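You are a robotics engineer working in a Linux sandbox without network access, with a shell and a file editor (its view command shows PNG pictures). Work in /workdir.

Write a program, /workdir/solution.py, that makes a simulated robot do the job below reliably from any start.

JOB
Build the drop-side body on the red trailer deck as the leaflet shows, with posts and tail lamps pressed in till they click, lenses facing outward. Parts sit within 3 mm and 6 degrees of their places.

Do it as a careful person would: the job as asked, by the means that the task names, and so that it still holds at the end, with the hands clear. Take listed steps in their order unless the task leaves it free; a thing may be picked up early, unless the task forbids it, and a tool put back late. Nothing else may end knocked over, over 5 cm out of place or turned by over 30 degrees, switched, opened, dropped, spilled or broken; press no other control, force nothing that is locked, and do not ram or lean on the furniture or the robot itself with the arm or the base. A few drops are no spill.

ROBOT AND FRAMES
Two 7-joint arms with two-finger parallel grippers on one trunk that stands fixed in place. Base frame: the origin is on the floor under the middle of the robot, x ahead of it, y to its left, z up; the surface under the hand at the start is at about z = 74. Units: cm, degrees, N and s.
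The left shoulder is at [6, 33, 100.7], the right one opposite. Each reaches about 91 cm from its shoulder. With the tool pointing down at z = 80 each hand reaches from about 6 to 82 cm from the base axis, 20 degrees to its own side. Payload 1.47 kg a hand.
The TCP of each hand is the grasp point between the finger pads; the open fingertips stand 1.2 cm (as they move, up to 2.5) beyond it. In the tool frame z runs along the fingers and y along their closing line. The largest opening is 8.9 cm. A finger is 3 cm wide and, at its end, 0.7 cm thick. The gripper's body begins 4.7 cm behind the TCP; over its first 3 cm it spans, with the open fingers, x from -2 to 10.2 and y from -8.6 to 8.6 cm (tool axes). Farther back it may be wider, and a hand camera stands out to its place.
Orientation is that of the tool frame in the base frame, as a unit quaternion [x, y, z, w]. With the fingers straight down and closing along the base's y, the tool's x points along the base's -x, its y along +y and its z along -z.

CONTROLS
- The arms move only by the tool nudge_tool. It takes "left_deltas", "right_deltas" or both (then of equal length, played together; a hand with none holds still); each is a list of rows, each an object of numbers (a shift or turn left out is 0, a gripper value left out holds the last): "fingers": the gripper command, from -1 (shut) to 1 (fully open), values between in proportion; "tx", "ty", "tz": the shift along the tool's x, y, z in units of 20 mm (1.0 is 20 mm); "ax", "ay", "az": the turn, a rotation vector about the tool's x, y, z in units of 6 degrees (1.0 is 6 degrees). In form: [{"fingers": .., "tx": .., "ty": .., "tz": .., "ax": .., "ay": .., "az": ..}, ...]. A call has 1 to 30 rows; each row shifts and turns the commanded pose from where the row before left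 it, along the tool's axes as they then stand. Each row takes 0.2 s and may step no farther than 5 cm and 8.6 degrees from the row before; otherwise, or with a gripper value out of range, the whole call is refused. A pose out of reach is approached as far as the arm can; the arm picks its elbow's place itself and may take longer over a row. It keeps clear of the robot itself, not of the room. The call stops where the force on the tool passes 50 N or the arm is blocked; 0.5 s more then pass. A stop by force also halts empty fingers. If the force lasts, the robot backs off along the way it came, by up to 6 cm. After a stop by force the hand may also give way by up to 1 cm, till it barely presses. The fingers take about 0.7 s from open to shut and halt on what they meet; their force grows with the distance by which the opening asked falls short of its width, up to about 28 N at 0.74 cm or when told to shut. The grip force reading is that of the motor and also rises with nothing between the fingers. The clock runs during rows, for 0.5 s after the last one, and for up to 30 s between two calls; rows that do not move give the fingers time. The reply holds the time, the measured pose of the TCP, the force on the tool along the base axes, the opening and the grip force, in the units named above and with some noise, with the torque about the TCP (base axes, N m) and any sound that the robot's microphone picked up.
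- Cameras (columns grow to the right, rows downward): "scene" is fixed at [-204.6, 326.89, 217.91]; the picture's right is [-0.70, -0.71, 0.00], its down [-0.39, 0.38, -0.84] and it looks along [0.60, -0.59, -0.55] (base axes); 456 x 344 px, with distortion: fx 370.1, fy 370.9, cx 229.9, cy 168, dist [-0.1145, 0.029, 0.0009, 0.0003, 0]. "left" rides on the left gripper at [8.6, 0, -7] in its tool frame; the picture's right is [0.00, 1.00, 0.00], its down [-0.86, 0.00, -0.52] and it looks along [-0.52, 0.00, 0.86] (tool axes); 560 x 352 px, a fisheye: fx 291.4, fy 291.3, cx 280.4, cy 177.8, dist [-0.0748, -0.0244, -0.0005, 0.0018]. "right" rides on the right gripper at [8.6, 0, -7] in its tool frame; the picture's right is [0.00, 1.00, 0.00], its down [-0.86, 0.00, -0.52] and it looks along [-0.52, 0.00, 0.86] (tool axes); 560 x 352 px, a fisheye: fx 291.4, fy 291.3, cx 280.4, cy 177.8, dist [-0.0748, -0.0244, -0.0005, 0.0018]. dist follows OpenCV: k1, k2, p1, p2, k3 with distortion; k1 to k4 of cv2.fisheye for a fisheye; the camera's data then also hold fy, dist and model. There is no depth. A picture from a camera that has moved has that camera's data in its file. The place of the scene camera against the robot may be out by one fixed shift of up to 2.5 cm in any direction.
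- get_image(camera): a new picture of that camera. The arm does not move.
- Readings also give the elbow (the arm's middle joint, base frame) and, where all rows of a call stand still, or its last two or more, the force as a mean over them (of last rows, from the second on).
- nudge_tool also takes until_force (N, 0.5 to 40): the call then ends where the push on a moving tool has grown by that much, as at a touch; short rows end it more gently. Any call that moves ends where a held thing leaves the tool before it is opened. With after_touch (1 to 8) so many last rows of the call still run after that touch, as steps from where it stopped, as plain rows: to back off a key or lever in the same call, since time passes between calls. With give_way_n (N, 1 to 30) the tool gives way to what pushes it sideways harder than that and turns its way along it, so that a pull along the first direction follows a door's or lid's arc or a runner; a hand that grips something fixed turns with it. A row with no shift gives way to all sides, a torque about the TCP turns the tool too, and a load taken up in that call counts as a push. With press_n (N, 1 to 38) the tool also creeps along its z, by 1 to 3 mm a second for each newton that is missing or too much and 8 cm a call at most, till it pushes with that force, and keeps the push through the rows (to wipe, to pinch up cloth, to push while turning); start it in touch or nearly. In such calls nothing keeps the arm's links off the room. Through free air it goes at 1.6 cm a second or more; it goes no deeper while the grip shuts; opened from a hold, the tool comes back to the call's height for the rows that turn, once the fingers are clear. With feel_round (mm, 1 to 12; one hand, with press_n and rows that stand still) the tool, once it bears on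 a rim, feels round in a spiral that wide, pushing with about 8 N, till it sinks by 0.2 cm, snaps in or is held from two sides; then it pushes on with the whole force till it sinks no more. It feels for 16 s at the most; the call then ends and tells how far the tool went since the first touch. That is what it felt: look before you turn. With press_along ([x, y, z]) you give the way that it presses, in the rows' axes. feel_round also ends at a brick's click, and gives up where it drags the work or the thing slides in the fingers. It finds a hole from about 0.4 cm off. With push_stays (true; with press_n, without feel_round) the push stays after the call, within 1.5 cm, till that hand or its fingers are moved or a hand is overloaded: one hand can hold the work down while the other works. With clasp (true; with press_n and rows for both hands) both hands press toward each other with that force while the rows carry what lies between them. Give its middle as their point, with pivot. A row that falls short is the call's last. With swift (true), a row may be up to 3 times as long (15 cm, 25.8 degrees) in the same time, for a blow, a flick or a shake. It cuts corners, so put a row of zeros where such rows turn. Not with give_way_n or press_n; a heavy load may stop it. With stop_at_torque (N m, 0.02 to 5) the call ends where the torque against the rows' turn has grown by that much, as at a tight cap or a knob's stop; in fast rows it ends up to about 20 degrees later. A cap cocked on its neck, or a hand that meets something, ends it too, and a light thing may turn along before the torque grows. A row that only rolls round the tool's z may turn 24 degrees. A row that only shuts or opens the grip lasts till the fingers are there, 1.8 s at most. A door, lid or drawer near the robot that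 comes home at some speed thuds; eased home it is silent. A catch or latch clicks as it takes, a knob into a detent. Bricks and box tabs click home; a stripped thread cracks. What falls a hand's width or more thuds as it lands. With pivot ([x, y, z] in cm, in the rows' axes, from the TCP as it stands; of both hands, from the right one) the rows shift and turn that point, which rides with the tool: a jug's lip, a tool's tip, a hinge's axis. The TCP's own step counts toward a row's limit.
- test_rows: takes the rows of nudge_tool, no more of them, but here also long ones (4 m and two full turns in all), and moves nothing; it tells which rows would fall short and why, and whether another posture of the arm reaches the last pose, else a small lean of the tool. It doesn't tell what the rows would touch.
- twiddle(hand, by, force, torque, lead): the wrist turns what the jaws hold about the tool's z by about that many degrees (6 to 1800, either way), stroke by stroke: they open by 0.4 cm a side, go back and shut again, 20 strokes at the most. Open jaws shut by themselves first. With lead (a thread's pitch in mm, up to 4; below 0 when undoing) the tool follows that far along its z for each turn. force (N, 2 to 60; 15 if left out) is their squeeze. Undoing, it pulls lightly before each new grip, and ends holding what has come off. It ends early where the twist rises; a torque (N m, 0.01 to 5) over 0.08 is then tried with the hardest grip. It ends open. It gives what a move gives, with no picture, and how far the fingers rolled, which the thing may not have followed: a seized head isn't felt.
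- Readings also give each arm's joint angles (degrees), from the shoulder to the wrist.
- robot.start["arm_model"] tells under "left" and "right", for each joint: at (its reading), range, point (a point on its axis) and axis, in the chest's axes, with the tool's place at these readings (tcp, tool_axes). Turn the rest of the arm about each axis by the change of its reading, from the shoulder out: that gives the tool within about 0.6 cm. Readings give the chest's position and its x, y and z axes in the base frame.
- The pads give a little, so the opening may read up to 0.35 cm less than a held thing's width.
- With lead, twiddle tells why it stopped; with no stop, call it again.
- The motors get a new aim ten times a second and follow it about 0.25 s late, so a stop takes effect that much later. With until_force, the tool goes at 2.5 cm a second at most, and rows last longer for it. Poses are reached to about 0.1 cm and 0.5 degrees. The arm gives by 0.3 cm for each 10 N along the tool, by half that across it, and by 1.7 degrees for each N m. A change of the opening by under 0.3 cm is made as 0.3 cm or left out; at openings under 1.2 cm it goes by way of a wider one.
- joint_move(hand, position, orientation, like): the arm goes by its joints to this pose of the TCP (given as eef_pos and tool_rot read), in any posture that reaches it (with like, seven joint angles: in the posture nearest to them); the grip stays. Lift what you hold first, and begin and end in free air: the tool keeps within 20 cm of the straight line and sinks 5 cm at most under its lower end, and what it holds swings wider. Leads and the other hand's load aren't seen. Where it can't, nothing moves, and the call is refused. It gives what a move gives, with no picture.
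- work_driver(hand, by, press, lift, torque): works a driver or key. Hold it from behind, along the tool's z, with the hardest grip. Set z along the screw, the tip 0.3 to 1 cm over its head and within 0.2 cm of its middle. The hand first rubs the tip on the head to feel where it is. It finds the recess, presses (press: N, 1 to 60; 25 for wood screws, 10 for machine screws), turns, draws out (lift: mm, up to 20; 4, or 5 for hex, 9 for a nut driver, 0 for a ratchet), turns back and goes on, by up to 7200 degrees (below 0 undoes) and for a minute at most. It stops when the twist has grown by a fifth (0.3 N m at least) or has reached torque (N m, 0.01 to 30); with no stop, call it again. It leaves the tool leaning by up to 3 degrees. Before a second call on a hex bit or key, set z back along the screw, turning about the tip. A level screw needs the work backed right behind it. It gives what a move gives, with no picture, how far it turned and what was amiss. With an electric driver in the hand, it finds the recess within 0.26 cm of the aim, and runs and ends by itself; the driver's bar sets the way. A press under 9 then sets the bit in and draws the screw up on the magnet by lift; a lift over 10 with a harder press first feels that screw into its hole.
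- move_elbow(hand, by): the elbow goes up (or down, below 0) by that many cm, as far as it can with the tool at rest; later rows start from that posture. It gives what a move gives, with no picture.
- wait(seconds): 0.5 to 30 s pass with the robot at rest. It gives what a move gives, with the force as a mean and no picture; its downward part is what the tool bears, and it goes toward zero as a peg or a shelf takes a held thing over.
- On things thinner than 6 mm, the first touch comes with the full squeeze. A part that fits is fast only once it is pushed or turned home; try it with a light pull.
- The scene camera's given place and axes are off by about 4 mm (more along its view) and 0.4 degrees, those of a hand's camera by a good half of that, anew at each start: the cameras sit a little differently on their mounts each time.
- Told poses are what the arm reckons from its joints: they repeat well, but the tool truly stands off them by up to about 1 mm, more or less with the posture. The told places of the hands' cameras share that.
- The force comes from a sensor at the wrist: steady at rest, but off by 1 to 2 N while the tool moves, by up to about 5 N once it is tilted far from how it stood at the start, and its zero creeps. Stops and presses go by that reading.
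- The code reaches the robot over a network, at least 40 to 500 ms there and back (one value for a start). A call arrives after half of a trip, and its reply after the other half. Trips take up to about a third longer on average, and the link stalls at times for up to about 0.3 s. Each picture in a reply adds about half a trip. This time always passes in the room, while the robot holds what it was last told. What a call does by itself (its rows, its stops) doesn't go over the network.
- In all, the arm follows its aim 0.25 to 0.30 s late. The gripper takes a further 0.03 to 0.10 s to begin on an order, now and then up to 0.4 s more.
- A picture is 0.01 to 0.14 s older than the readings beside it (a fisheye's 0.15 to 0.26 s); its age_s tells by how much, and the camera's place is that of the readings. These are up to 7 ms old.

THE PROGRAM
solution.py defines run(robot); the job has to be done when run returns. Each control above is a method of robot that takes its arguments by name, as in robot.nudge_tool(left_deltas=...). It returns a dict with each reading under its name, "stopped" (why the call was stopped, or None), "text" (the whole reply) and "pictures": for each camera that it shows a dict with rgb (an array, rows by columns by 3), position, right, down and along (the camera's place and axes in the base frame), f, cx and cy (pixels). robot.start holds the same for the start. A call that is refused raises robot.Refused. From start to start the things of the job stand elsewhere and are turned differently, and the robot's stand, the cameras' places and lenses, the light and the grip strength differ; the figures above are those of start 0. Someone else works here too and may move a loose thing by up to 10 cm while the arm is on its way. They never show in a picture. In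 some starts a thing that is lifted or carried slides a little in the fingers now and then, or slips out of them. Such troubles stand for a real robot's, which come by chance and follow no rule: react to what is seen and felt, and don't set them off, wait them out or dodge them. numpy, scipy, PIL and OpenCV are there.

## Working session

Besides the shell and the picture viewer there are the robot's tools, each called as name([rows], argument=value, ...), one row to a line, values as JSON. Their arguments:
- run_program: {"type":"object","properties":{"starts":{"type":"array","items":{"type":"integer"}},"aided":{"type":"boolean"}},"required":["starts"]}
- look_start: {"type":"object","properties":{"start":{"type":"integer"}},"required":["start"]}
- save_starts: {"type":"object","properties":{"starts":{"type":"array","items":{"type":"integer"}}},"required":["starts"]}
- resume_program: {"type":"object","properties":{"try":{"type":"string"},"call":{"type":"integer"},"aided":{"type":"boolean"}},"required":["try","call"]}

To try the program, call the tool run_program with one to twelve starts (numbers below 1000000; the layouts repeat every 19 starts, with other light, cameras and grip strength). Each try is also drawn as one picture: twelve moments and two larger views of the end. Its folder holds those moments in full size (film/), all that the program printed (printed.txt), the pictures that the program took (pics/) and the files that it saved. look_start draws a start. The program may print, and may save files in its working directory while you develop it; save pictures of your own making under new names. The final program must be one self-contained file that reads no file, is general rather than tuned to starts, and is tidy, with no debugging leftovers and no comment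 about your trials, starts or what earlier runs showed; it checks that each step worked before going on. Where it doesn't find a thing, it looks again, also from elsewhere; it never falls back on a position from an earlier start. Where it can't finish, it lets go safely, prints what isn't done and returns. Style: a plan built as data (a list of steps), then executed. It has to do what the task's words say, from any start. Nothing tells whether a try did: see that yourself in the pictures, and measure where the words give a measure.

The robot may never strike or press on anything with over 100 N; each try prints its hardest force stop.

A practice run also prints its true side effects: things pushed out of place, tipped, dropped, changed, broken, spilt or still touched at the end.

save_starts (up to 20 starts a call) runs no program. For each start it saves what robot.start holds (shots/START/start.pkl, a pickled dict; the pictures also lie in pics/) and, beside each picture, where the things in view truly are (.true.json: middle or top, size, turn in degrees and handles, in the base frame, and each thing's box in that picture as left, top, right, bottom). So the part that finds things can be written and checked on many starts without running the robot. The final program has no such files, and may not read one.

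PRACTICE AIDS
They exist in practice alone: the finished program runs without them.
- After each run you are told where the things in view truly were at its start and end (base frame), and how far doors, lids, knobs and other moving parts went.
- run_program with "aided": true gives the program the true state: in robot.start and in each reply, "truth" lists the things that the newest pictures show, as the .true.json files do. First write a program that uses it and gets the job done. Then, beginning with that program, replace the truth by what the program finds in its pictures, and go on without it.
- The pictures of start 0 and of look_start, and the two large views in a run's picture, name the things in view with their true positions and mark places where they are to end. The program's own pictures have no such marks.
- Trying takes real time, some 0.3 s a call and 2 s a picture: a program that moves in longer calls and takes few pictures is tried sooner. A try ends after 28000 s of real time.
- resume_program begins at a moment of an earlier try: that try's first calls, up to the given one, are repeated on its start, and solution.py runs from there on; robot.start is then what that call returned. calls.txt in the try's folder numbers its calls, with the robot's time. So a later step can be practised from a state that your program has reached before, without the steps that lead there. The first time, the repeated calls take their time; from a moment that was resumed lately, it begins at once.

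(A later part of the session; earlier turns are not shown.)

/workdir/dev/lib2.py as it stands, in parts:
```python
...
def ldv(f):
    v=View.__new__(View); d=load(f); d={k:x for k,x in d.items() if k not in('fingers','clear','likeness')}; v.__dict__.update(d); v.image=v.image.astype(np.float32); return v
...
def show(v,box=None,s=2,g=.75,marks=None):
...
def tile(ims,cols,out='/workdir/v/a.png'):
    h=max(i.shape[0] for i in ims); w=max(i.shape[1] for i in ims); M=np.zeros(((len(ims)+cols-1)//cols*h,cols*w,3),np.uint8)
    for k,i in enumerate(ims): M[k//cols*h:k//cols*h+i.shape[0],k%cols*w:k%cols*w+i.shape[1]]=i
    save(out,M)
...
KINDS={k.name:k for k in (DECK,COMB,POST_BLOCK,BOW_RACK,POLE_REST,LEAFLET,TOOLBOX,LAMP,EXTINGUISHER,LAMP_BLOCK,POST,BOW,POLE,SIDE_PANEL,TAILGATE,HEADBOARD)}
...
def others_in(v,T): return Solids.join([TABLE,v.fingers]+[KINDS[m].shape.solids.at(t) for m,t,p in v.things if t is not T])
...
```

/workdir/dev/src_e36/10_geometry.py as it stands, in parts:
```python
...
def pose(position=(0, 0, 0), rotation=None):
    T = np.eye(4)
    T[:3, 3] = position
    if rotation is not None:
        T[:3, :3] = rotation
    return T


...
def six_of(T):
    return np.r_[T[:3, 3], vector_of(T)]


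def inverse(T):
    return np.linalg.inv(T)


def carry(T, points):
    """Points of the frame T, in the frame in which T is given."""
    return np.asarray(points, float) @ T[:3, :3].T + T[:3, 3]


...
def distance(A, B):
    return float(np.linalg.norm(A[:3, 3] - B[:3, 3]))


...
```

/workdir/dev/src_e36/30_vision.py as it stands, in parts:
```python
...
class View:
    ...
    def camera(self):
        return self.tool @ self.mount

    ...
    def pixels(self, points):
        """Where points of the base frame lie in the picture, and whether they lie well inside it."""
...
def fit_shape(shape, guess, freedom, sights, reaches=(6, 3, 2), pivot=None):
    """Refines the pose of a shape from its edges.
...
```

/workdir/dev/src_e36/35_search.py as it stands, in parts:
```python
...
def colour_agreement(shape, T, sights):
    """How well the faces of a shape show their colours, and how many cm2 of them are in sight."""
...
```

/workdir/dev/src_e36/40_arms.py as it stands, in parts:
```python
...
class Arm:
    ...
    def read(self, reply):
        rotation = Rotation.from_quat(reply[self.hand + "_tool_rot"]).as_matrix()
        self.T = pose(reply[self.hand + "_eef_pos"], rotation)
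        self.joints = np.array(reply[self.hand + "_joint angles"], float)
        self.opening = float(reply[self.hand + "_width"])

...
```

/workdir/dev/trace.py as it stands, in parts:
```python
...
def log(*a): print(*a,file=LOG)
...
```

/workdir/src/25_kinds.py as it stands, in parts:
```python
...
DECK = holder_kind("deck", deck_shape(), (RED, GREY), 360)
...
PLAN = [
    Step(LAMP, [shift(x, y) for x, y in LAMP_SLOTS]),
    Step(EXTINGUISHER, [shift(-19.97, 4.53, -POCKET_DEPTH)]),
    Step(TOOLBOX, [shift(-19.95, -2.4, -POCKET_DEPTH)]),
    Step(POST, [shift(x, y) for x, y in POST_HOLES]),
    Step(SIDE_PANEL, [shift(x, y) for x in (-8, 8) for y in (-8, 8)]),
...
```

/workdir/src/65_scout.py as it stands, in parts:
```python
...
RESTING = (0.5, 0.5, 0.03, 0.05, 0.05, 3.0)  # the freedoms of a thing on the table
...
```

```bash
cd /workdir && sed -n 1,220p src/25_kinds.py
```

```text
# ---------------------------------------------------------------- the kinds of things, and how to hold them

FEW_LEANS = (0, -20, 20)
LEANS = (0, -15, 15, -30, 30, -45, 45)
STEEP_LEANS = LEANS + (-60, 60)
OVERHEAD, SLANTING = (31, 10), (-15, 0)  # the leans at which a hand's camera looks down, or at a flank


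@dataclass(eq=False)
class Grip:
    """One way to hold a part."""
    tool: np.ndarray   # the pose of the TCP in the part's frame
    width: float
    cost: float = 0.0
    play: float = 1.6  # how much wider the fingers stand as they come and go
    hold: int = -1     # grips that differ only by a symmetry of the part share this number

    @property
    def opening(self):
        return min(WIDE_OPEN, self.width + self.play)

    def closes_at(self, opening):
        """Whether shut fingers with this reading can have the part between them."""
        return max(self.width - 0.38, 0.2) < opening < self.width + 0.4

    @cached_property
    def body(self):
        return hand_body(self.opening, self.width).at(self.tool)


def pinches(frame, width, depth, leans=LEANS, cost=0.0, play=Grip.play):
    """Grips that close along the y axis of a frame and reach down its z axis, so far past its origin."""
    grips = []
    for lean in leans:
        tip = turn(y=lean) @ shift(-HALF_FINGER * np.clip(lean / 30, -1, 1))
        lowest = tip[2, 3] - HALF_FINGER * abs(tip[2, 0])
        tool = frame @ shift(z=-depth - lowest) @ tip @ DOWN @ shift(z=-fingertip(width))
        grips += [Grip(tool @ side, width, cost + (lean / 18) ** 2, play) for side in BOTH_SIDES]
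    return grips


def even_turns(count):
    return [turn(z=360 * i / count) for i in range(count)]


@dataclass(eq=False)
class Kind:
    """What things of one kind look like and how they are handled."""
    name: str
    shape: Shape
    colours: tuple      # the colours that give it away
    rests: tuple = ()   # how it can lie on a flat top: its turn, and the yaw after which that looks the same
    twins: tuple = (np.eye(4),)  # the turns that leave it as it is
    holds: tuple = ()   # its grips, apart from those that its twins add
    entry: float = 0.0  # how far it sinks from the first touch of its socket to its seat
    clicks: bool = False
    load: tuple = ()    # the parts that it holds at first, with their poses
    slack: tuple = (0.45, 5.0)  # how far it may seem to be off its seat, in cm and degrees
    check_leans: tuple = ()  # if it is checked from the side once it is fitted: the hand's leans for that view
    marks: tuple = ()   # the heights of dark lines on its faces that tell its top from its foot

    @property
    def is_long(self):
        """Whether the hand that holds it sees it only edge on."""
        return self.shape.radius > 5

    @cached_property
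    def grips(self):
        """All its holds and their twins, apart from those in which the palm would meet it."""
        grips = {}
        for number, hold in enumerate(self.holds):
            behind_fingers = hold.body.solids.subset(slice(6, None))
            if not behind_fingers.meet(self.shape.body.points, 0.0):
                for tool in (twin @ hold.tool for twin in self.twins):
                    grips.setdefault(tuple(np.round(tool, 2).ravel() + 0.0), replace(hold, tool=tool, hold=number))
        return list(grips.values())

    def pinch(self, grip):
        """The frame in the middle of what the pads touch, about which the part can swing."""
        points = carry(inverse(grip.tool), self.shape.face_points)
        beyond = np.maximum(np.abs(points[:, 0]) - HALF_FINGER, points[:, 2] - fingertip(grip.width))
        gaps = np.maximum(beyond, 0) + np.abs(np.abs(points[:, 1]) - grip.width / 2)
        return grip.tool @ pose(points[gaps < gaps.min() + 0.2].mean(axis=0) * (1, 0, 1))

    def twin_near(self, T, other):
        """Of the poses in which the thing looks as it does at T, the one that is turned least from another."""
        return min((T @ twin for twin in self.twins), key=lambda T: angle_between(T, other))

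    def lying(self, height):
        """Its poses at rest on a top of this height, over the origin, each with its period of yaw."""
        return [(shift(z=height - carry(T, self.shape.face_points)[:, 2].min())
                 @ pose(-carry(T, self.shape.centre) * (1, 1, 0)) @ T, period) for T, period in self.rests]


def lamp_kind():
    """A lying lamp is taken low by its ends, which leaves their upper half to the other hand."""
    front, back = shift(0.5) @ turn(y=90), shift(-0.5) @ turn(y=-90)
    holds = (pinches(shift(z=1.6), 3.4, 0.7, (0, -15, 15, -30, 30))
             + pinches(shift(z=-0.87) @ front, 3.4, 0.83, (0,), cost=1)
             + pinches(shift(z=-0.87) @ back, 3.4, 1.03, (0,), cost=1)
             + pinches(shift(z=0.8) @ front, 3.4, 0.83, STEEP_LEANS, play=1.2)
             + pinches(shift(z=0.2) @ front, 3.4, 0.83, (45, 52), cost=4)
             + pinches(shift(z=1.4) @ front, 3.4, 0.83, (-45, -52), cost=4)
             + pinches(shift(z=0.3) @ front @ turn(z=90), 2.64, 0.83, STEEP_LEANS, cost=3, play=1.2)
             + pinches(shift(z=0.8) @ back, 3.4, 1.03)
             + pinches(turn(x=180), 3.4, 0.62, (0, -30, 30), cost=2))
    rests = ((turn(y=-90), 360), (turn(y=90), 360), (turn(x=180), 360))
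    return Kind("tail lamp", lamp_shape(), (RED, AMBER, BLACK), rests, holds=holds, entry=1.02, clicks=True)


def toolbox_kind():
    lid, end = shift(z=3.05), shift(0, 2.75, 1.5) @ turn(x=-90)
    holds = (pinches(lid @ turn(z=90), 2.8, 1.7) + pinches(lid, 5.6, 1.7, cost=1)
             + pinches(shift(1.39, 0, -0.45) @ turn(y=90), 5.5, 2.0, (0,), cost=2)
             + pinches(shift(1.39, 0, 1.5) @ turn(y=90), 5.5, 2.0, FEW_LEANS, cost=3)
             + pinches(turn(x=180), 5.5, 1.2, cost=3) + pinches(turn(x=180) @ turn(z=90), 2.7, 1.2, cost=3)
             + pinches(end @ turn(z=90), 2.8, 1.5, cost=3))
    rests = ((np.eye(4), 180), (turn(y=90), 360), (turn(x=180), 180), (turn(x=90), 360))
    return Kind("toolbox", toolbox_shape(), (GREEN,), rests, BOTH_SIDES, holds, POCKET_DEPTH)


def extinguisher_kind():
    holds = (pinches(shift(z=3.4), 1.35, 1.9, STEEP_LEANS)
             + pinches(shift(0.65, 0, -0.3) @ turn(y=90), 1.35, 1.12, (0, 20), cost=2)
             + pinches(shift(0.65, 0, 1.7) @ turn(y=90), 1.35, 1.12, cost=2))
    rests = ((np.eye(4), 1), (turn(y=90), 360))
    return Kind("fire extinguisher", extinguisher_shape(), (RED,), rests, even_turns(12), holds, POCKET_DEPTH)


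def post_kind():
    holds = pinches(shift(z=POST_HEIGHT), 1.6, 2.45) + pinches(turn(x=180), 1.6, 1.5, FEW_LEANS, cost=3)
    for z, leans in ((0.9, (0, 20)), (2.6, LEANS), (4.4, (0, -20))):
        holds += pinches(shift(0.8, 0, z) @ turn(y=90), 1.6, 1.35, leans, cost=2)
    return Kind("post", post_shape(), (RED,), ((turn(y=90), 360),), even_turns(4), holds, 1.3, clicks=True)


def panel_kind(name, colour, marks, height=4.6, thickness=0.6, **looks):
    holds = pinches(shift(7.55, 0, 2.3) @ turn(y=90), thickness, 2.6, cost=4)
    for x, cost in ((0, 0), (2.5, 1), (4.5, 2.5)):
        holds += pinches(shift(x, 0, height), thickness, 1.9, STEEP_LEANS, cost)
    for x in (0, 4.5):
        holds += pinches(shift(x) @ turn(y=180), thickness, 1.9, cost=4)
    for x in (0, -3.8, 3.8) + ((-2.0, 2.0) if "crest" in looks else (-6.0, 6.0)):
        holds += pinches(shift(x, 0.3, height / 2) @ turn(x=-90), height, 0.47, FEW_LEANS, 3 + abs(x) / 2, play=1.2)
    rests = ((turn(x=90), 360),)
    return Kind(name, panel_shape(colour, **looks), (colour,), rests, BOTH_SIDES, holds, POST_HEIGHT,
                slack=(0.25, 3.0), check_leans=SLANTING, marks=marks)


def bow_kind():
    holds = pinches(shift(z=CRADLE_HEIGHT), 1.0, 1.1) + pinches(shift(4.0, 0, 6.63), 1.0, 1.1, cost=2)
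    for x, z, slope in ((2.6, 6.52, 3), (4.4, 6.3, 8), (6.4, 5.85, 23), (8.0, 3.0, 90)):
        for side in (1, -1):
            station = shift(side * x, 0, z) @ turn(y=side * slope)
            holds += pinches(station @ shift(y=0.5) @ turn(x=-90), 0.55, 0.85, FEW_LEANS, cost=2 + x / 3)
        if slope > 10:
            holds += pinches(station @ shift(z=0.27), 1.0, 1.1, (0, -30, 30), cost=30)
    holds += pinches(shift(3.0, 0, 6.25) @ turn(y=180), 1.0, 1.1, (0, -30, 30), cost=5)
    return Kind("roof bow", bow_shape(), (STEEL,), ((turn(x=90), 360),), BOTH_SIDES, holds, 1.1, slack=(0.3, 2.5))


def pole_kind():
    holds = []
    for x, cost in ((3.2, 0), (6.0, 1), (12.8, 6), (15.2, 9)):
        holds += pinches(shift(x), 0.8, 0.9, (0, -20, 20, -40, 40, 60), cost)
        holds += pinches(shift(x), 0.8, 0.35, (0,), cost + 4)
    twins = [side @ turn(x=roll) for side in BOTH_SIDES for roll in range(0, 360, 20)]
    return Kind("ridge pole", pole_shape(), (STEEL,), ((np.eye(4), 180),), twins, holds, 1.1,
                slack=(0.16, 3.0), check_leans=OVERHEAD)


def holder_kind(name, shape, colours, period, load=(), holds=()):
    return Kind(name, shape, colours, ((np.eye(4), period),), holds=holds, load=load)


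LAMP, TOOLBOX, EXTINGUISHER = lamp_kind(), toolbox_kind(), extinguisher_kind()
POST, BOW, POLE = post_kind(), bow_kind(), pole_kind()
SIDE_PANEL = panel_kind("side panel", GREY, (1.02, 2.04, 3.06))
TAILGATE = panel_kind("tailgate", YELLOW, (0.75,), stripes=True)
HEADBOARD = panel_kind("headboard", BLUE, (), 6.8, 0.46, crest=True)

DECK = holder_kind("deck", deck_shape(), (RED, GREY), 360)
LEDGES = Shape.of(ledge_pieces(), 0.2)
POST_BLOCK = holder_kind("post block", board_shape(7.05, 4.4, 2.0), (RED,), 180,
                         [(POST, shift(x, y, 2.0)) for x in (-4.7, 0, 4.7) for y in (-2.35, 2.35)])
COMB = holder_kind("panel comb", comb_shape(), (GREY, YELLOW, BLUE), 360,
                   [(kind, shift(0, 3.3 * (slot - 2.5), 0.8))
                    for slot, kind in enumerate([SIDE_PANEL] * 4 + [TAILGATE, HEADBOARD])],
                   [grip for x in (-5.8, 5.8) for y in (-8.25, -4.95, 8.25)
                    for grip in pinches(shift(x, y, 2.2), 1.5, 0.8, (0, -15, 15), play=0.9)])
BOW_RACK = holder_kind("bow rack", board_shape(9.15, 5.4, 1.0), (STEEL,), 180,
                       [(BOW, shift(0, y, 1.0)) for y in (-4, 0, 4)])
POLE_REST = holder_kind("pole rest", pole_rest_shape(), (STEEL, BROWN), 180, [(POLE, shift(z=3.4))])
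LAMP_BLOCK = holder_kind("lamp block", lamp_block_shape(), (BROWN,), 180)
LEAFLET = holder_kind("leaflet", leaflet_shape(), (WHITE,), 360)


# ---------------------------------------------------------------- the plan, in the leaflet's order

@dataclass(eq=False)
class Step:
    """Parts of one kind that go to these seats on the deck, in any order."""
    kind: Kind
    seats: list
    looked_over: bool = False  # whether the whole trailer is inspected after it


PLAN = [
    Step(LAMP, [shift(x, y) for x, y in LAMP_SLOTS]),
    Step(EXTINGUISHER, [shift(-19.97, 4.53, -POCKET_DEPTH)]),
    Step(TOOLBOX, [shift(-19.95, -2.4, -POCKET_DEPTH)]),
    Step(POST, [shift(x, y) for x, y in POST_HOLES]),
    Step(SIDE_PANEL, [shift(x, y) for x in (-8, 8) for y in (-8, 8)]),
    Step(TAILGATE, [shift(16) @ turn(z=90)]),
    Step(HEADBOARD, [shift(-16) @ turn(z=90)]),
    Step(BOW, [shift(x, 0, POST_HEIGHT) @ turn(z=90) for x in (-16, 0, 16)], looked_over=True),
    Step(POLE, [shift(z=POST_HEIGHT + CRADLE_HEIGHT + 0.45)], looked_over=True),
]
```

```bash
cd /workdir/dev && cat > y77.py <<'E'
from lib2 import *
ims=[]
for run,ids in (('117',(48,60,72)),('118',(45,53)),('119',(57,66)),('120',(43,56)),('121',(67,75))):
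  for i in ids:
    v=ldv('/workdir/runs/044_start%s/v_%03d.pkl'%(run,i))
    deck=[T for n,T,p in v.things if n=='deck'][0]
    cands=[(n,T) for n,T,p in v.things if n in('side panel','tailgate','headboard') and np.linalg.norm((inverse(deck)@T)[2,3])<.3 and np.abs((inverse(deck)@T)[:2,3]).max()<17]
    c=v.eye+25*v.camera[:3,2]
    n,T=min(cands,key=lambda x:np.linalg.norm(x[1][:3,3]-c)); K=KINDS[n]
    o=others_in(v,T)
    fd=fit_shape(DECK.shape,deck,RESTING,[(v,others_in(v,deck))],(12,6,3,2))
    f=fit_shape(K.shape,fd.T@inverse(deck)@T,(0.1,.25,.2,1.5,1.5,2),[(v,o)],(6,3,2),pose(K.shape.centre))
    ca=colour_agreement(K.shape,f.T,[(v,o)])
    P=carry(f.T,np.array([(x,0,z) for x in np.linspace(-5,5,21) for z in (.5,1.5,2.5,3.6)])); px=np.rint(v.pixels(P)[0]).astype(int); rgb=v.image[px[:,1],px[:,0]].mean(0)
    print(run,i,n,'%.2f %.0f'%(f.support,f.amount),'col %.2f area %.0f'%ca,rgb,np.log((rgb[0]+6)/(rgb[1]+6)).round(2),np.log((rgb[2]+6)/(rgb[1]+6)).round(2))
    if i==ids[0]: ims.append(show(v,(f.T[:3,3]+(0,0,2),300,180),2))
tile(ims,2)
E
OMP_NUM_THREADS=1 python y77.py
```

```text
117 48 side panel 0.83 80 col 0.35 area 55 [49.31 41.64 37.18] 0.15 -0.1
117 60 side panel 0.88 80 col 0.49 area 55 [66.05 58.96 53.75] 0.1 -0.08
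117 72 side panel 0.86 81 col 0.40 area 55 [57.98 50.01 45.79] 0.13 -0.08
118 45 side panel 0.76 81 col 0.38 area 55 [59.54 51.96 46.78] 0.12 -0.09
118 53 side panel 0.82 81 col 0.39 area 55 [56.08 48.88 43.89] 0.12 -0.1
119 57 side panel 0.91 49 col 0.25 area 55 [44.01 36.83 31.18] 0.15 -0.14
119 66 side panel 0.78 80 col 0.26 area 53 [41.52 34.55 29.07] 0.16 -0.15
120 43 side panel 0.83 88 col 0.38 area 52 [51.99 44.61 39.6 ] 0.14 -0.1
120 56 side panel 0.91 62 col 0.35 area 52 [57.95 49.85 43.92] 0.14 -0.11
121 67 side panel 0.89 50 col 0.26 area 54 [58.08 49.15 42.11] 0.15 -0.14
121 75 side panel 0.79 81 col 0.26 area 55 [51.82 43.36 37.36] 0.16 -0.13
```

View /workdir/v/a.png

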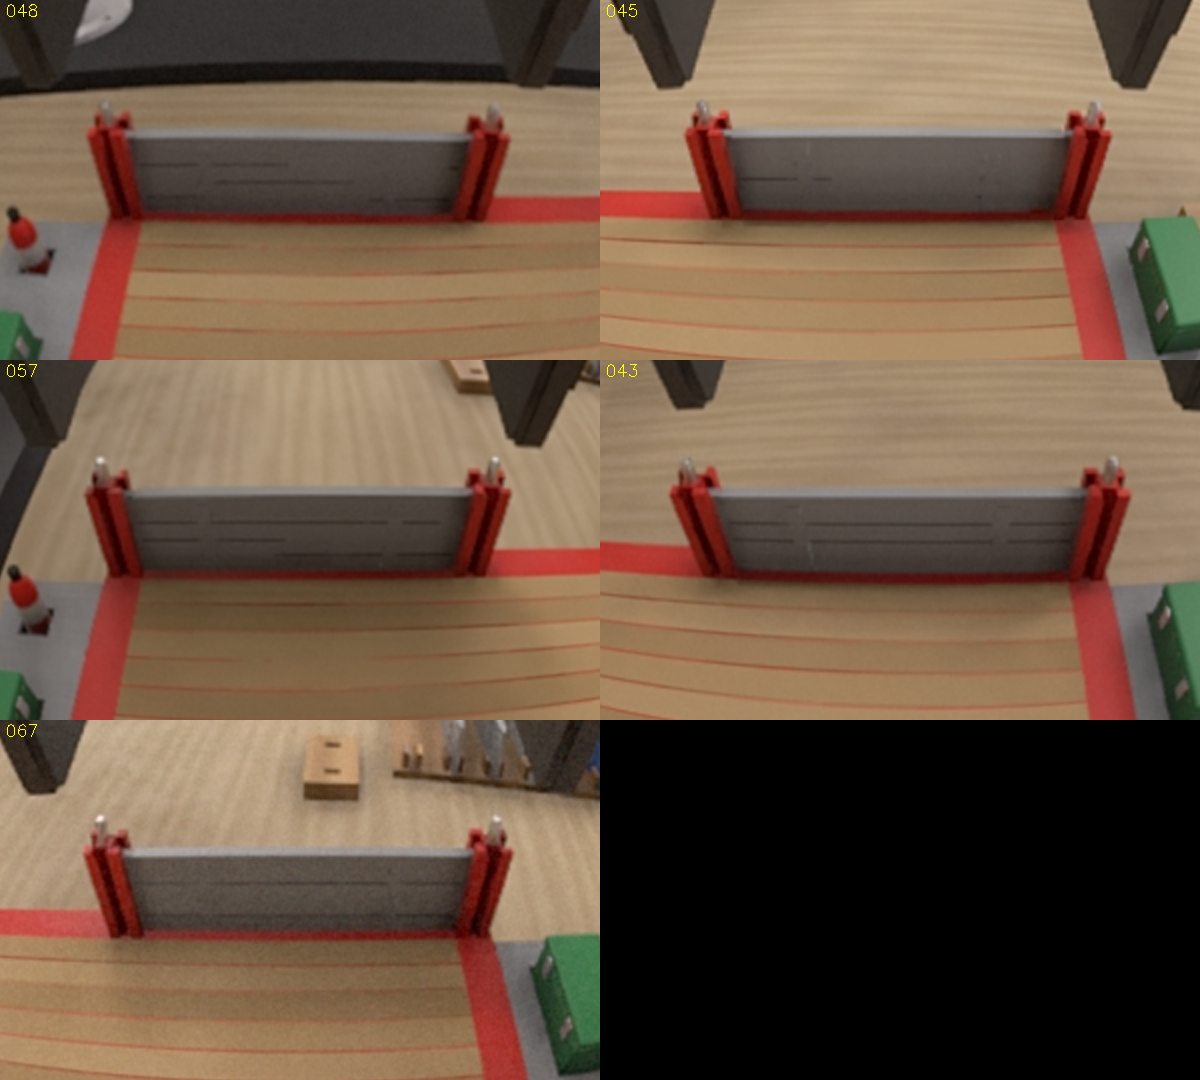

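```bash
cd /workdir/dev && cat > y78.py <<'E'
from lib2 import *
rows=[]
for run in range(116,122):
  L=open('/workdir/runs/044_start%d/log.txt'%run).read().split('\n'); ids=[]
  for k,l in enumerate(L):
    if ' look ' in l and k+3<len(L) and L[k+1].startswith('  fit deck') and re.match('  fit (side|tail[g]|head)',L[k+2]) and ('misfit' in L[k+3] or 'not in its place' in L[k+3]): ids.append(int(l.split()[-1]))
  for i in ids[:9 if run==116 else 3]:
    v=ldv('/workdir/runs/044_start%s/v_%03d.pkl'%(run,i))
    deck=[T for n,T,p in v.things if n=='deck'][0]
    fd=fit_shape(DECK.shape,deck,RESTING,[(v,others_in(v,deck))],(12,6,3,2))
    for st in PLAN[4:7]:
      for seat in st.seats:
        T=deck@seat; K=st.kind
        there=[t for n,t,p in v.things if n==K.name and distance(t,T)<.5]
        o=others_in(v,there[0] if there else None)
        f=fit_shape(K.shape,fd.T@seat,(0.1,.25,.2,1.5,1.5,2),[(v,o)],(6,3,2),pose(K.shape.centre))
        ca=colour_agreement(K.shape,f.T,[(v,o)])
        c=v.eye+25*v.camera[:3,2]
        if f.amount>10: print(run,i,K.name,'THERE' if there else 'absent','main' if np.linalg.norm(c-carry(T,K.shape.centre))<6 else '    ','%.2f %.0f'%(f.support,f.amount),'col %.2f area %.0f'%ca,six_of(inverse(fd.T@seat)@f.T))
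E
OMP_NUM_THREADS=1 python y78.py | sort -k4,5 -s
```

```text
116 92 tailgate THERE main 0.65 80 col 0.56 area 21 [ 0.   -0.08 -0.04 -0.59 -0.08  0.1 ]
116 87 headboard absent      0.02 37 col 0.04 area 62 [-0.   -0.01 -0.01  0.02  0.05 -0.02]
118 45 headboard absent      0.04 87 col 0.04 area 19 [-0.01 -0.04  0.01  0.07  0.06 -0.01]
119 66 headboard absent      0.04 89 col 0.04 area 19 [-0.    0.    0.   -0.01 -0.    0.18]
121 67 headboard absent      0.04 88 col 0.03 area 19 [-0.01 -0.07 -0.02  0.19  0.01 -0.47]
121 83 headboard absent      0.04 89 col 0.03 area 19 [-0.01 -0.09 -0.02  0.12  0.07 -0.41]
116 79 headboard absent      0.05 20 col 0.03 area 27 [-0.   -0.01 -0.01  0.02  0.02 -0.09]
116 87 tailgate absent      0.05 52 col 0.10 area 17 [-0.    0.07 -0.03 -0.1   0.07  0.31]
117 45 headboard absent      0.05 28 col 0.03 area 19 [ 0.01 -0.06 -0.02  0.03 -0.06  0.06]
118 53 headboard absent      0.05 91 col 0.03 area 20 [-0.02 -0.09  0.01  0.    0.16 -0.03]
118 61 headboard absent      0.05 89 col 0.03 area 20 [-0.01 -0.07 -0.02  0.1   0.13 -0.27]
119 57 headboard absent      0.05 88 col 0.03 area 18 [-0.   -0.05 -0.03  0.1  -0.02  0.11]
119 75 headboard absent      0.05 89 col 0.03 area 19 [ 0.   -0.02  0.01  0.02 -0.   -0.06]
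118 61 tailgate absent      0.07 40 col 0.17 area 16 [-0.    0.03 -0.03 -0.02 -0.05 -0.12]
120 43 tailgate absent      0.07 19 col 0.19 area 12 [ 0.    0.01 -0.01 -0.01 -0.02 -0.04]
116 43 tailgate absent      0.08 27 col 0.19 area 16 [ 0.01  0.07 -0.08 -0.1  -0.15 -0.17]
116 67 tailgate absent      0.08 54 col 0.11 area 18 [ 0.    0.05 -0.01 -0.08 -0.03 -0.2 ]
121 75 headboard absent      0.08 97 col 0.03 area 19 [-0.01 -0.02  0.    0.14  0.13 -0.86]
116 51 headboard absent      0.09 51 col 0.04 area 18 [ 0.02 -0.18 -0.02  0.03 -0.11  0.31]
116 63 headboard absent      0.09 96 col 0.04 area 19 [ 0.01 -0.08  0.01 -0.18 -0.02 -0.44]
117 48 headboard absent      0.09 98 col 0.04 area 19 [ 0.02 -0.07  0.03 -0.07 -0.07 -0.43]
117 56 headboard absent      0.09 95 col 0.04 area 20 [-0.01 -0.05 -0.01 -0.    0.15 -0.71]
116 43 headboard absent      0.10 55 col 0.03 area 19 [-0.   -0.03 -0.02  0.06 -0.   -0.33]
116 55 headboard absent      0.10 26 col 0.02 area 13 [ 0.    0.04 -0.02 -0.01 -0.02 -0.82]
116 75 tailgate absent      0.10 19 col 0.12 area 10 [ 0.    0.02 -0.   -0.04  0.01  0.13]
120 48 headboard absent      0.10 113 col 0.00 area 5 [-0.   -0.08 -0.   -0.05  0.01 -0.33]
116 63 tailgate absent      0.11 25 col 0.09 area 16 [-0.    0.03 -0.03 -0.04  0.08  0.1 ]
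116 67 headboard absent      0.12 16 col 0.03 area 62 [-0.   -0.01 -0.    0.02  0.    0.01]
118 45 tailgate absent      0.12 26 col 0.17 area 16 [ 0.    0.05 -0.05 -0.06 -0.1  -0.13]
120 56 headboard absent      0.12 81 col 0.04 area 30 [-0.01 -0.07 -0.    0.15  0.04  0.16]
117 48 tailgate absent      0.13 27 col 0.18 area 16 [-0.02  0.13 -0.14 -0.17  0.44  0.49]
117 56 tailgate absent      0.13 27 col 0.16 area 16 [-0.02  0.14 -0.15 -0.17  0.47  0.52]
118 53 tailgate absent      0.13 48 col 0.17 area 16 [-0.01  0.12 -0.08  0.14  0.18  0.22]
121 75 tailgate absent      0.13 27 col 0.01 area 16 [ 0.    0.03 -0.03 -0.03 -0.07 -0.1 ]
120 43 headboard absent      0.14 88 col 0.04 area 31 [-0.01 -0.07  0.01  0.05  0.08  0.32]
121 67 tailgate absent      0.14 27 col 0.01 area 17 [ 0.    0.04 -0.04 -0.04 -0.08 -0.1 ]
116 51 tailgate absent      0.15 25 col 0.08 area 18 [ 0.01  0.1  -0.05 -0.14 -0.07  0.15]
121 83 tailgate absent      0.15 26 col 0.01 area 17 [ 0.    0.03 -0.03 -0.03 -0.07 -0.09]
116 55 tailgate absent      0.16 19 col 0.20 area 14 [-0.    0.06 -0.05 -0.06  0.07  0.11]
116 75 headboard absent      0.19 34 col 0.03 area 29 [-0.    0.05  0.04 -0.09  0.02  0.1 ]
116 79 tailgate absent      0.19 13 col 0.15 area 10 [-0.    0.02 -0.   -0.02  0.03 -0.04]
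120 56 tailgate absent      0.19 17 col 0.17 area 13 [-0.    0.   -0.   -0.01  0.03  0.03]
117 45 tailgate absent      0.28 29 col 0.10 area 17 [ 0.01  0.25 -0.19 -0.3  -0.34 -0.45]
119 75 tailgate absent      0.32 29 col 0.17 area 17 [ 0.03  0.17 -0.16 -0.17 -0.72 -0.77]
119 57 tailgate absent      0.34 29 col 0.19 area 17 [ 0.03  0.17 -0.17 -0.2  -0.74 -0.86]
119 66 tailgate absent      0.34 28 col 0.18 area 17 [ 0.03  0.18 -0.18 -0.19 -0.7  -0.75]
116 43 side panel THERE main 0.92 49 col 0.29 area 54 [ 0.    0.03 -0.03  0.17 -0.04 -0.09]
116 51 side panel THERE      0.88 96 col 0.84 area 43 [-0.01  0.07 -0.01  0.87  0.24  0.09]
116 55 side panel THERE      0.58 45 col 0.17 area 61 [-0.03  0.09 -0.13 -0.1   0.83  0.67]
116 55 side panel THERE main 0.87 80 col 0.40 area 53 [-0.   -0.17 -0.05 -1.27  0.1   0.06]
116 63 side panel THERE      0.91 23 col 0.93 area 3 [-0.04 -0.   -0.01  0.03  0.19 -0.11]
116 63 side panel THERE main 0.94 54 col 0.80 area 55 [ 0.    0.03 -0.03  0.33 -0.1  -0.16]
116 67 side panel THERE      0.84 39 col 0.24 area 47 [ 0.02 -0.04 -0.04 -0.04 -0.29  0.22]
116 67 side panel THERE      0.81 32 col 0.95 area 6 [-0.   -0.03 -0.01 -0.51  0.01 -0.07]
116 67 side panel THERE main 0.92 50 col 0.28 area 56 [ 0.    0.03 -0.03  0.13 -0.07 -0.18]
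116 75 side panel THERE      0.91 55 col 0.81 area 42 [-0.01  0.13 -0.02  1.04  0.26 -0.13]
116 75 side panel THERE      0.66 17 col 0.56 area 27 [ 0.    0.07  0.08  0.01 -0.12  0.16]
116 75 side panel THERE main 0.92 86 col 0.86 area 51 [ 0.    0.14 -0.05  1.17 -0.09  0.03]
116 79 side panel THERE      0.68 12 col 0.14 area 22 [-0.02  0.09 -0.13 -0.09  0.52  0.41]
116 79 side panel THERE      0.72 60 col 0.31 area 47 [ 0.   -0.08 -0.04 -0.66  0.22 -0.16]
116 79 side panel THERE      0.62 43 col 0.18 area 62 [ 0.    0.11 -0.17 -0.1  -0.09 -0.07]
116 79 side panel THERE main 0.85 79 col 0.45 area 55 [-0.   -0.15 -0.06 -1.27  0.04  0.06]
116 87 side panel THERE      0.79 44 col 1.00 area 7 [ 0.    0.13  0.01  0.62 -0.06 -0.08]
116 87 side panel THERE      0.90 61 col 0.76 area 46 [ 0.01  0.17 -0.05  1.44  0.23  0.09]
116 87 side panel THERE      0.91 21 col 0.93 area 2 [-0.01  0.1  -0.04 -0.14  0.03  0.1 ]
116 87 side panel THERE main 0.84 81 col 0.80 area 53 [-0.    0.13 -0.07  1.56  0.03 -0.02]
116 92 side panel THERE      0.81 84 col 0.40 area 33 [ 0.01 -0.16 -0.03 -1.59 -0.18  0.1 ]
116 92 side panel THERE      0.97 52 col 0.59 area 34 [-0.01 -0.03 -0.06 -0.18  0.11 -0.06]
117 45 side panel THERE      0.90 87 col 0.53 area 44 [-0.02  0.12 -0.05  1.05  0.28  0.04]
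117 48 side panel THERE      0.82 32 col 0.88 area 3 [-0.02 -0.03 -0.01  0.06  0.09 -0.01]
117 48 side panel THERE main 0.83 80 col 0.35 area 55 [-0.01  0.14 -0.03  1.23  0.22 -0.05]
117 56 side panel THERE      0.78 13 col 0.69 area 0 [-0.01 -0.03 -0.01  0.05  0.03 -0.  ]
117 56 side panel THERE main 0.89 81 col 0.51 area 54 [ 0.    0.13 -0.07  1.18 -0.04 -0.12]
118 45 side panel THERE main 0.76 81 col 0.38 area 55 [ 0.   -0.1  -0.03 -0.58 -0.04  0.15]
118 53 side panel THERE main 0.82 81 col 0.39 area 55 [ 0.01 -0.16 -0.01 -0.89 -0.15 -0.25]
118 61 side panel THERE main 0.83 80 col 0.39 area 55 [-0.   -0.18 -0.03 -1.27  0.   -0.1 ]
119 57 side panel THERE main 0.91 49 col 0.25 area 55 [ 0.   -0.03 -0.03 -0.19 -0.01  0.  ]
119 66 side panel THERE main 0.78 80 col 0.26 area 53 [ 0.    0.18 -0.04  1.29 -0.02 -0.04]
119 75 side panel THERE main 0.75 81 col 0.25 area 53 [-0.    0.14 -0.06  1.18  0.01 -0.13]
120 43 side panel THERE main 0.83 88 col 0.38 area 52 [-0.   -0.15 -0.06 -1.33  0.09  0.08]
120 48 side panel THERE      0.76 66 col 0.95 area 9 [ 0.    0.11 -0.01  1.69  0.06  0.21]
120 56 side panel THERE main 0.91 62 col 0.35 area 52 [ 0.   -0.04 -0.02 -0.27 -0.06 -0.37]
121 67 side panel THERE main 0.89 50 col 0.26 area 54 [ 0.    0.04 -0.04  0.16  0.01  0.04]
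121 75 side panel THERE main 0.79 81 col 0.26 area 55 [-0.   -0.19 -0.01 -1.29  0.04  0.13]
121 83 side panel THERE main 0.89 50 col 0.26 area 54 [ 0.    0.02 -0.02  0.2  -0.04 -0.05]
116 43 side panel absent      0.11 11 col 0.00 area 0 [-0.    0.08 -0.01 -0.13  0.02  0.16]
116 43 side panel absent      0.03 33 col 0.02 area 45 [ 0.    0.01 -0.01 -0.01 -0.01  0.05]
116 43 side panel absent      0.18 39 col 0.00 area 6 [-0.    0.11 -0.01 -0.16  0.02  0.21]
116 51 side panel absent      0.05 54 col 0.02 area 61 [-0.   -0.03 -0.03  0.02  0.1  -0.12]
116 51 side panel absent      0.12 79 col 0.02 area 38 [-0.01  0.03  0.01 -0.01  0.16 -0.19]
116 51 side panel absent      0.01 42 col 0.03 area 46 [ 0.    0.    0.01 -0.   -0.02  0.  ]
116 55 side panel absent      0.18 18 col 0.02 area 30 [-0.   -0.01  0.02  0.01  0.09  0.07]
116 55 side panel absent      0.03 60 col 0.03 area 47 [ 0.    0.    0.01  0.02 -0.05  0.06]
116 63 side panel absent      0.20 41 col 0.00 area 6 [-0.   -0.15 -0.01  0.22  0.   -0.05]
116 63 side panel absent      0.05 34 col 0.02 area 47 [-0.   -0.04 -0.02  0.02  0.09 -0.23]
116 67 side panel absent      0.15 17 col 0.00 area 1 [-0.01 -0.02  0.01  0.02 -0.   -0.24]
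116 75 side panel absent      0.01 47 col 0.02 area 61 [ 0.    0.    0.   -0.   -0.01  0.01]
117 45 side panel absent      0.12 42 col 0.02 area 58 [ 0.02  0.    0.   -0.   -0.48  0.46]
117 45 side panel absent      0.09 76 col 0.01 area 40 [-0.01 -0.14 -0.08  0.18  0.1  -0.14]
117 45 side panel absent      0.09 38 col 0.02 area 43 [-0.01  0.09  0.11 -0.06  0.17 -0.13]
117 48 side panel absent      0.18 41 col 0.00 area 6 [ 0.   -0.18 -0.02  0.26 -0.01  0.07]
117 48 side panel absent      0.02 33 col 0.02 area 46 [ 0.   -0.01 -0.01  0.02 -0.02  0.03]
117 56 side panel absent      0.22 40 col 0.00 area 6 [ 0.   -0.07 -0.01  0.11 -0.01  0.09]
117 56 side panel absent      0.08 33 col 0.03 area 45 [ 0.01 -0.11 -0.09  0.15 -0.17  0.25]
118 45 side panel absent      0.16 17 col 0.00 area 2 [-0.   -0.04 -0.01  0.05  0.02  0.42]
118 45 side panel absent      0.11 41 col 0.01 area 46 [ 0.02  0.15 -0.   -0.06  0.05  1.14]
118 45 side panel absent      0.19 41 col 0.00 area 6 [-0.    0.15 -0.01 -0.22  0.02  0.05]
118 53 side panel absent      0.12 23 col 0.00 area 2 [ 0.01  0.   -0.01 -0.04 -0.03  0.47]
118 53 side panel absent      0.10 57 col 0.01 area 47 [ 0.    0.04 -0.05 -0.12 -0.15 -0.53]
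118 53 side panel absent      0.18 43 col 0.00 area 6 [-0.    0.17 -0.02 -0.25  0.    0.03]
118 61 side panel absent      0.15 24 col 0.00 area 3 [ 0.01 -0.01  0.   -0.01 -0.04  0.31]
118 61 side panel absent      0.09 60 col 0.01 area 47 [ 0.    0.03 -0.06 -0.13 -0.14 -0.65]
118 61 side panel absent      0.18 43 col 0.00 area 6 [-0.    0.17 -0.02 -0.26  0.01  0.03]
119 57 side panel absent      0.09 16 col 0.00 area 1 [-0.   -0.05 -0.    0.07  0.06 -0.74]
119 57 side panel absent      0.17 42 col 0.00 area 6 [-0.   -0.13 -0.01  0.2   0.   -0.02]
119 57 side panel absent      0.09 41 col 0.01 area 46 [ 0.02 -0.15 -0.02  0.06 -0.05 -0.96]
119 66 side panel absent      0.13 16 col 0.00 area 1 [-0.01 -0.01 -0.03  0.01  0.06 -0.02]
119 66 side panel absent      0.17 41 col 0.00 area 6 [-0.   -0.13 -0.01  0.2   0.   -0.02]
119 66 side panel absent      0.01 57 col 0.01 area 46 [-0.   -0.   -0.01  0.01  0.04 -0.07]
119 75 side panel absent      0.12 19 col 0.00 area 1 [-0.    0.02  0.   -0.03  0.02 -0.18]
119 75 side panel absent      0.17 41 col 0.00 area 6 [ 0.   -0.12 -0.01  0.18 -0.    0.05]
119 75 side panel absent      0.01 56 col 0.01 area 45 [-0.    0.   -0.    0.   -0.01  0.01]
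120 43 side panel absent      0.05 59 col 0.01 area 42 [-0.    0.01 -0.02 -0.01 -0.01  0.13]
120 48 side panel absent      0.35 36 col 0.05 area 50 [ 0.01 -0.11 -0.08  0.15 -0.16  0.26]
120 48 side panel absent      0.19 26 col 0.00 area 6 [-0.    0.03  0.   -0.06  0.02 -0.16]
120 48 side panel absent      0.05 37 col 0.01 area 38 [-0.    0.03  0.02 -0.02  0.08 -0.14]
120 56 side panel absent      0.12 39 col 0.01 area 41 [ 0.01  0.06 -0.01  0.05 -0.03  0.39]
121 67 side panel absent      0.14 14 col 0.00 area 1 [-0.   -0.04  0.    0.06  0.    0.  ]
121 67 side panel absent      0.03 41 col 0.02 area 45 [ 0.    0.02 -0.    0.01  0.    0.14]
121 67 side panel absent      0.17 39 col 0.00 area 6 [-0.    0.11 -0.01 -0.17  0.    0.03]
121 75 side panel absent      0.17 19 col 0.00 area 1 [-0.02  0.    0.02 -0.01  0.11  0.21]
121 75 side panel absent      0.02 56 col 0.02 area 47 [ 0.    0.   -0.   -0.    0.    0.02]
121 75 side panel absent      0.18 39 col 0.00 area 6 [ 0.    0.13 -0.01 -0.19 -0.   -0.02]
121 83 side panel absent      0.19 16 col 0.00 area 1 [-0.   -0.05 -0.01  0.07  0.02  0.08]
121 83 side panel absent      0.03 41 col 0.02 area 45 [-0.    0.01 -0.01 -0.03  0.06  0.04]
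121 83 side panel absent      0.16 39 col 0.00 area 5 [-0.    0.11 -0.01 -0.17  0.    0.03]
```

```bash
cd /workdir && grep -n "TROUBLE\|^SEAT\|^TAKE\|^DRAG\|^REST\|^OFFER\|^SWEEP\|FOUND\|misfit\|resume" runs/044_start116/log.txt | sed -n 30,200p; cat runs/044_start116/printed.txt
```

```text
270:SEAT post right lean 0 at [44.23 -8.88 78.57] real 398
284:== resume at 196
285:TAKE post right lean 15 at [75.41 -40.05 76.06] real 423
295:SEAT post right lean 15 at [37.51 12.72 78.53] real 432
308:== resume at 212
309:TAKE post right lean 15 at [77.78 -35.83 76.07] real 451
318:SEAT post right lean 15 at [30.00 -1.59 78.50] real 458
332:== resume at 228
333:TAKE side panel left lean 0 at [64.46 37.66 74.80] real 494
344:SEAT side panel left lean 0 at [58.73 1.42 78.46] real 504
361:  TROUBLE the side panel is not in its place
362:== resume at 247
370:  FOUND [58.83 1.67 80.90] up [-0.00 0.01 1.00] Thing truth None
381:== resume at 257
382:TAKE side panel right lean 1 at [58.96 1.49 78.60] real 531
391:SEAT side panel right lean 0 at [58.82 1.54 78.47] real 540
412:  misfit 0.03 0.9
424:== resume at 278
425:TAKE side panel left lean 0 at [67.54 37.41 74.78] real 561
435:SEAT side panel left lean 0 at [51.47 -12.54 78.57] real 569
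453:  TROUBLE the side panel is not in its place
454:== resume at 297
463:  FOUND [51.41 -12.62 80.85] up [-0.00 -0.02 1.00] Thing truth None
475:== resume at 307
476:TAKE side panel right lean 1 at [51.53 -12.49 78.57] real 600
486:SEAT side panel right lean 0 at [51.44 -12.44 78.54] real 611
507:  misfit 0.09 1.0
521:== resume at 329
522:TAKE side panel left lean 0 at [70.91 37.27 74.75] real 633
532:SEAT side panel left lean 0 at [44.86 9.05 78.50] real 640
550:  TROUBLE the side panel is not in its place
551:== resume at 348
559:  FOUND [44.39 9.14 81.44] up [-0.00 0.02 1.00] Thing truth None
572:== resume at 356
573:TAKE side panel right lean 1 at [44.51 9.01 79.19] real 668
583:SEAT side panel right lean 0 at [44.59 8.98 78.51] real 679
604:  misfit 0.10 1.1
620:== resume at 378
621:TAKE side panel left lean 0 at [74.25 36.99 74.68] real 699
631:SEAT side panel left lean 0 at [37.29 -5.10 78.61] real 707
649:  TROUBLE the side panel is not in its place
650:== resume at 397
659:  FOUND [37.11 -5.25 81.15] up [-0.01 0.01 1.00] Thing truth None
675:== resume at 407
676:TAKE side panel right lean 1 at [37.36 -5.20 78.93] real 739
686:SEAT side panel right lean 0 at [37.31 -5.14 78.57] real 749
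707:  misfit 0.09 1.5
731:== resume at 432
732:TAKE tailgate left lean 15 at [77.48 36.69 74.64] real 776
743:SEAT tailgate left lean 15 at [33.65 5.67 78.55] real 786
760:  misfit 0.08 0.8
761:== resume at 451
762:DRAG panel comb left lean 0 at [68.51 37.04 73.80] real 812
773:== resume at 460
774:TAKE headboard left lean 15 at [77.09 36.44 74.63] real 832
785:SEAT headboard left lean 15 at [62.15 -9.13 78.53] real 842
821:  TROUBLE the headboard is not in its place
822:== resume at 492
831:  FOUND [62.11 -9.16 81.99] up [-0.00 -0.01 1.00] Thing truth None
855:== resume at 505
856:TAKE headboard right lean 1 at [62.12 -9.15 78.56] real 938
865:SEAT headboard right lean 0 at [62.11 -9.14 78.49] real 948
888:  misfit 0.09 0.7
914:DRAG panel comb left lean 0 at [72.84 37.03 73.81] real 980
926:  TROUBLE the panel comb does not budge
927:DRAG panel comb left lean 0 at [72.44 37.02 73.79] real 990
935:== resume at 547
936:TAKE roof bow right lean 0 at [39.50 -33.85 75.00] real 997
947:SEAT roof bow right lean 0 at [62.14 -9.15 83.71] real 1007
962:  misfit 0.05 0.4
963:== resume at 564
964:TAKE roof bow right lean 0 at [43.45 -34.56 74.98] real 1020
973:SEAT roof bow right lean 0 at [47.82 -1.84 83.71] real 1029
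988:  misfit 0.13 0.6
989:== resume at 579
990:TAKE roof bow right lean 0 at [47.58 -34.78 74.96] real 1045
999:SEAT roof bow right lean 0 at [33.80 5.51 83.66] real 1054
1000:  TROUBLE the roof bow slipped out of the fingers
1002:== resume at 586
1058:  FOUND [93.35 -20.95 78.10] up [0.37 -0.19 -0.91] NoneType truth None
1102:== resume at 646
Trying again: the side panel is not in its place
Trying again: the side panel is not in its place
Trying again: the side panel is not in its place
Trying again: the side panel is not in its place
Trying again: the headboard is not in its place
Trying again: the panel comb does not budge
Trying again: the roof bow slipped out of the fingers
Stopped: no hand can bring a roof bow to its place.
Not done: 1 x roof bow.
Not done: 1 x ridge pole.
```

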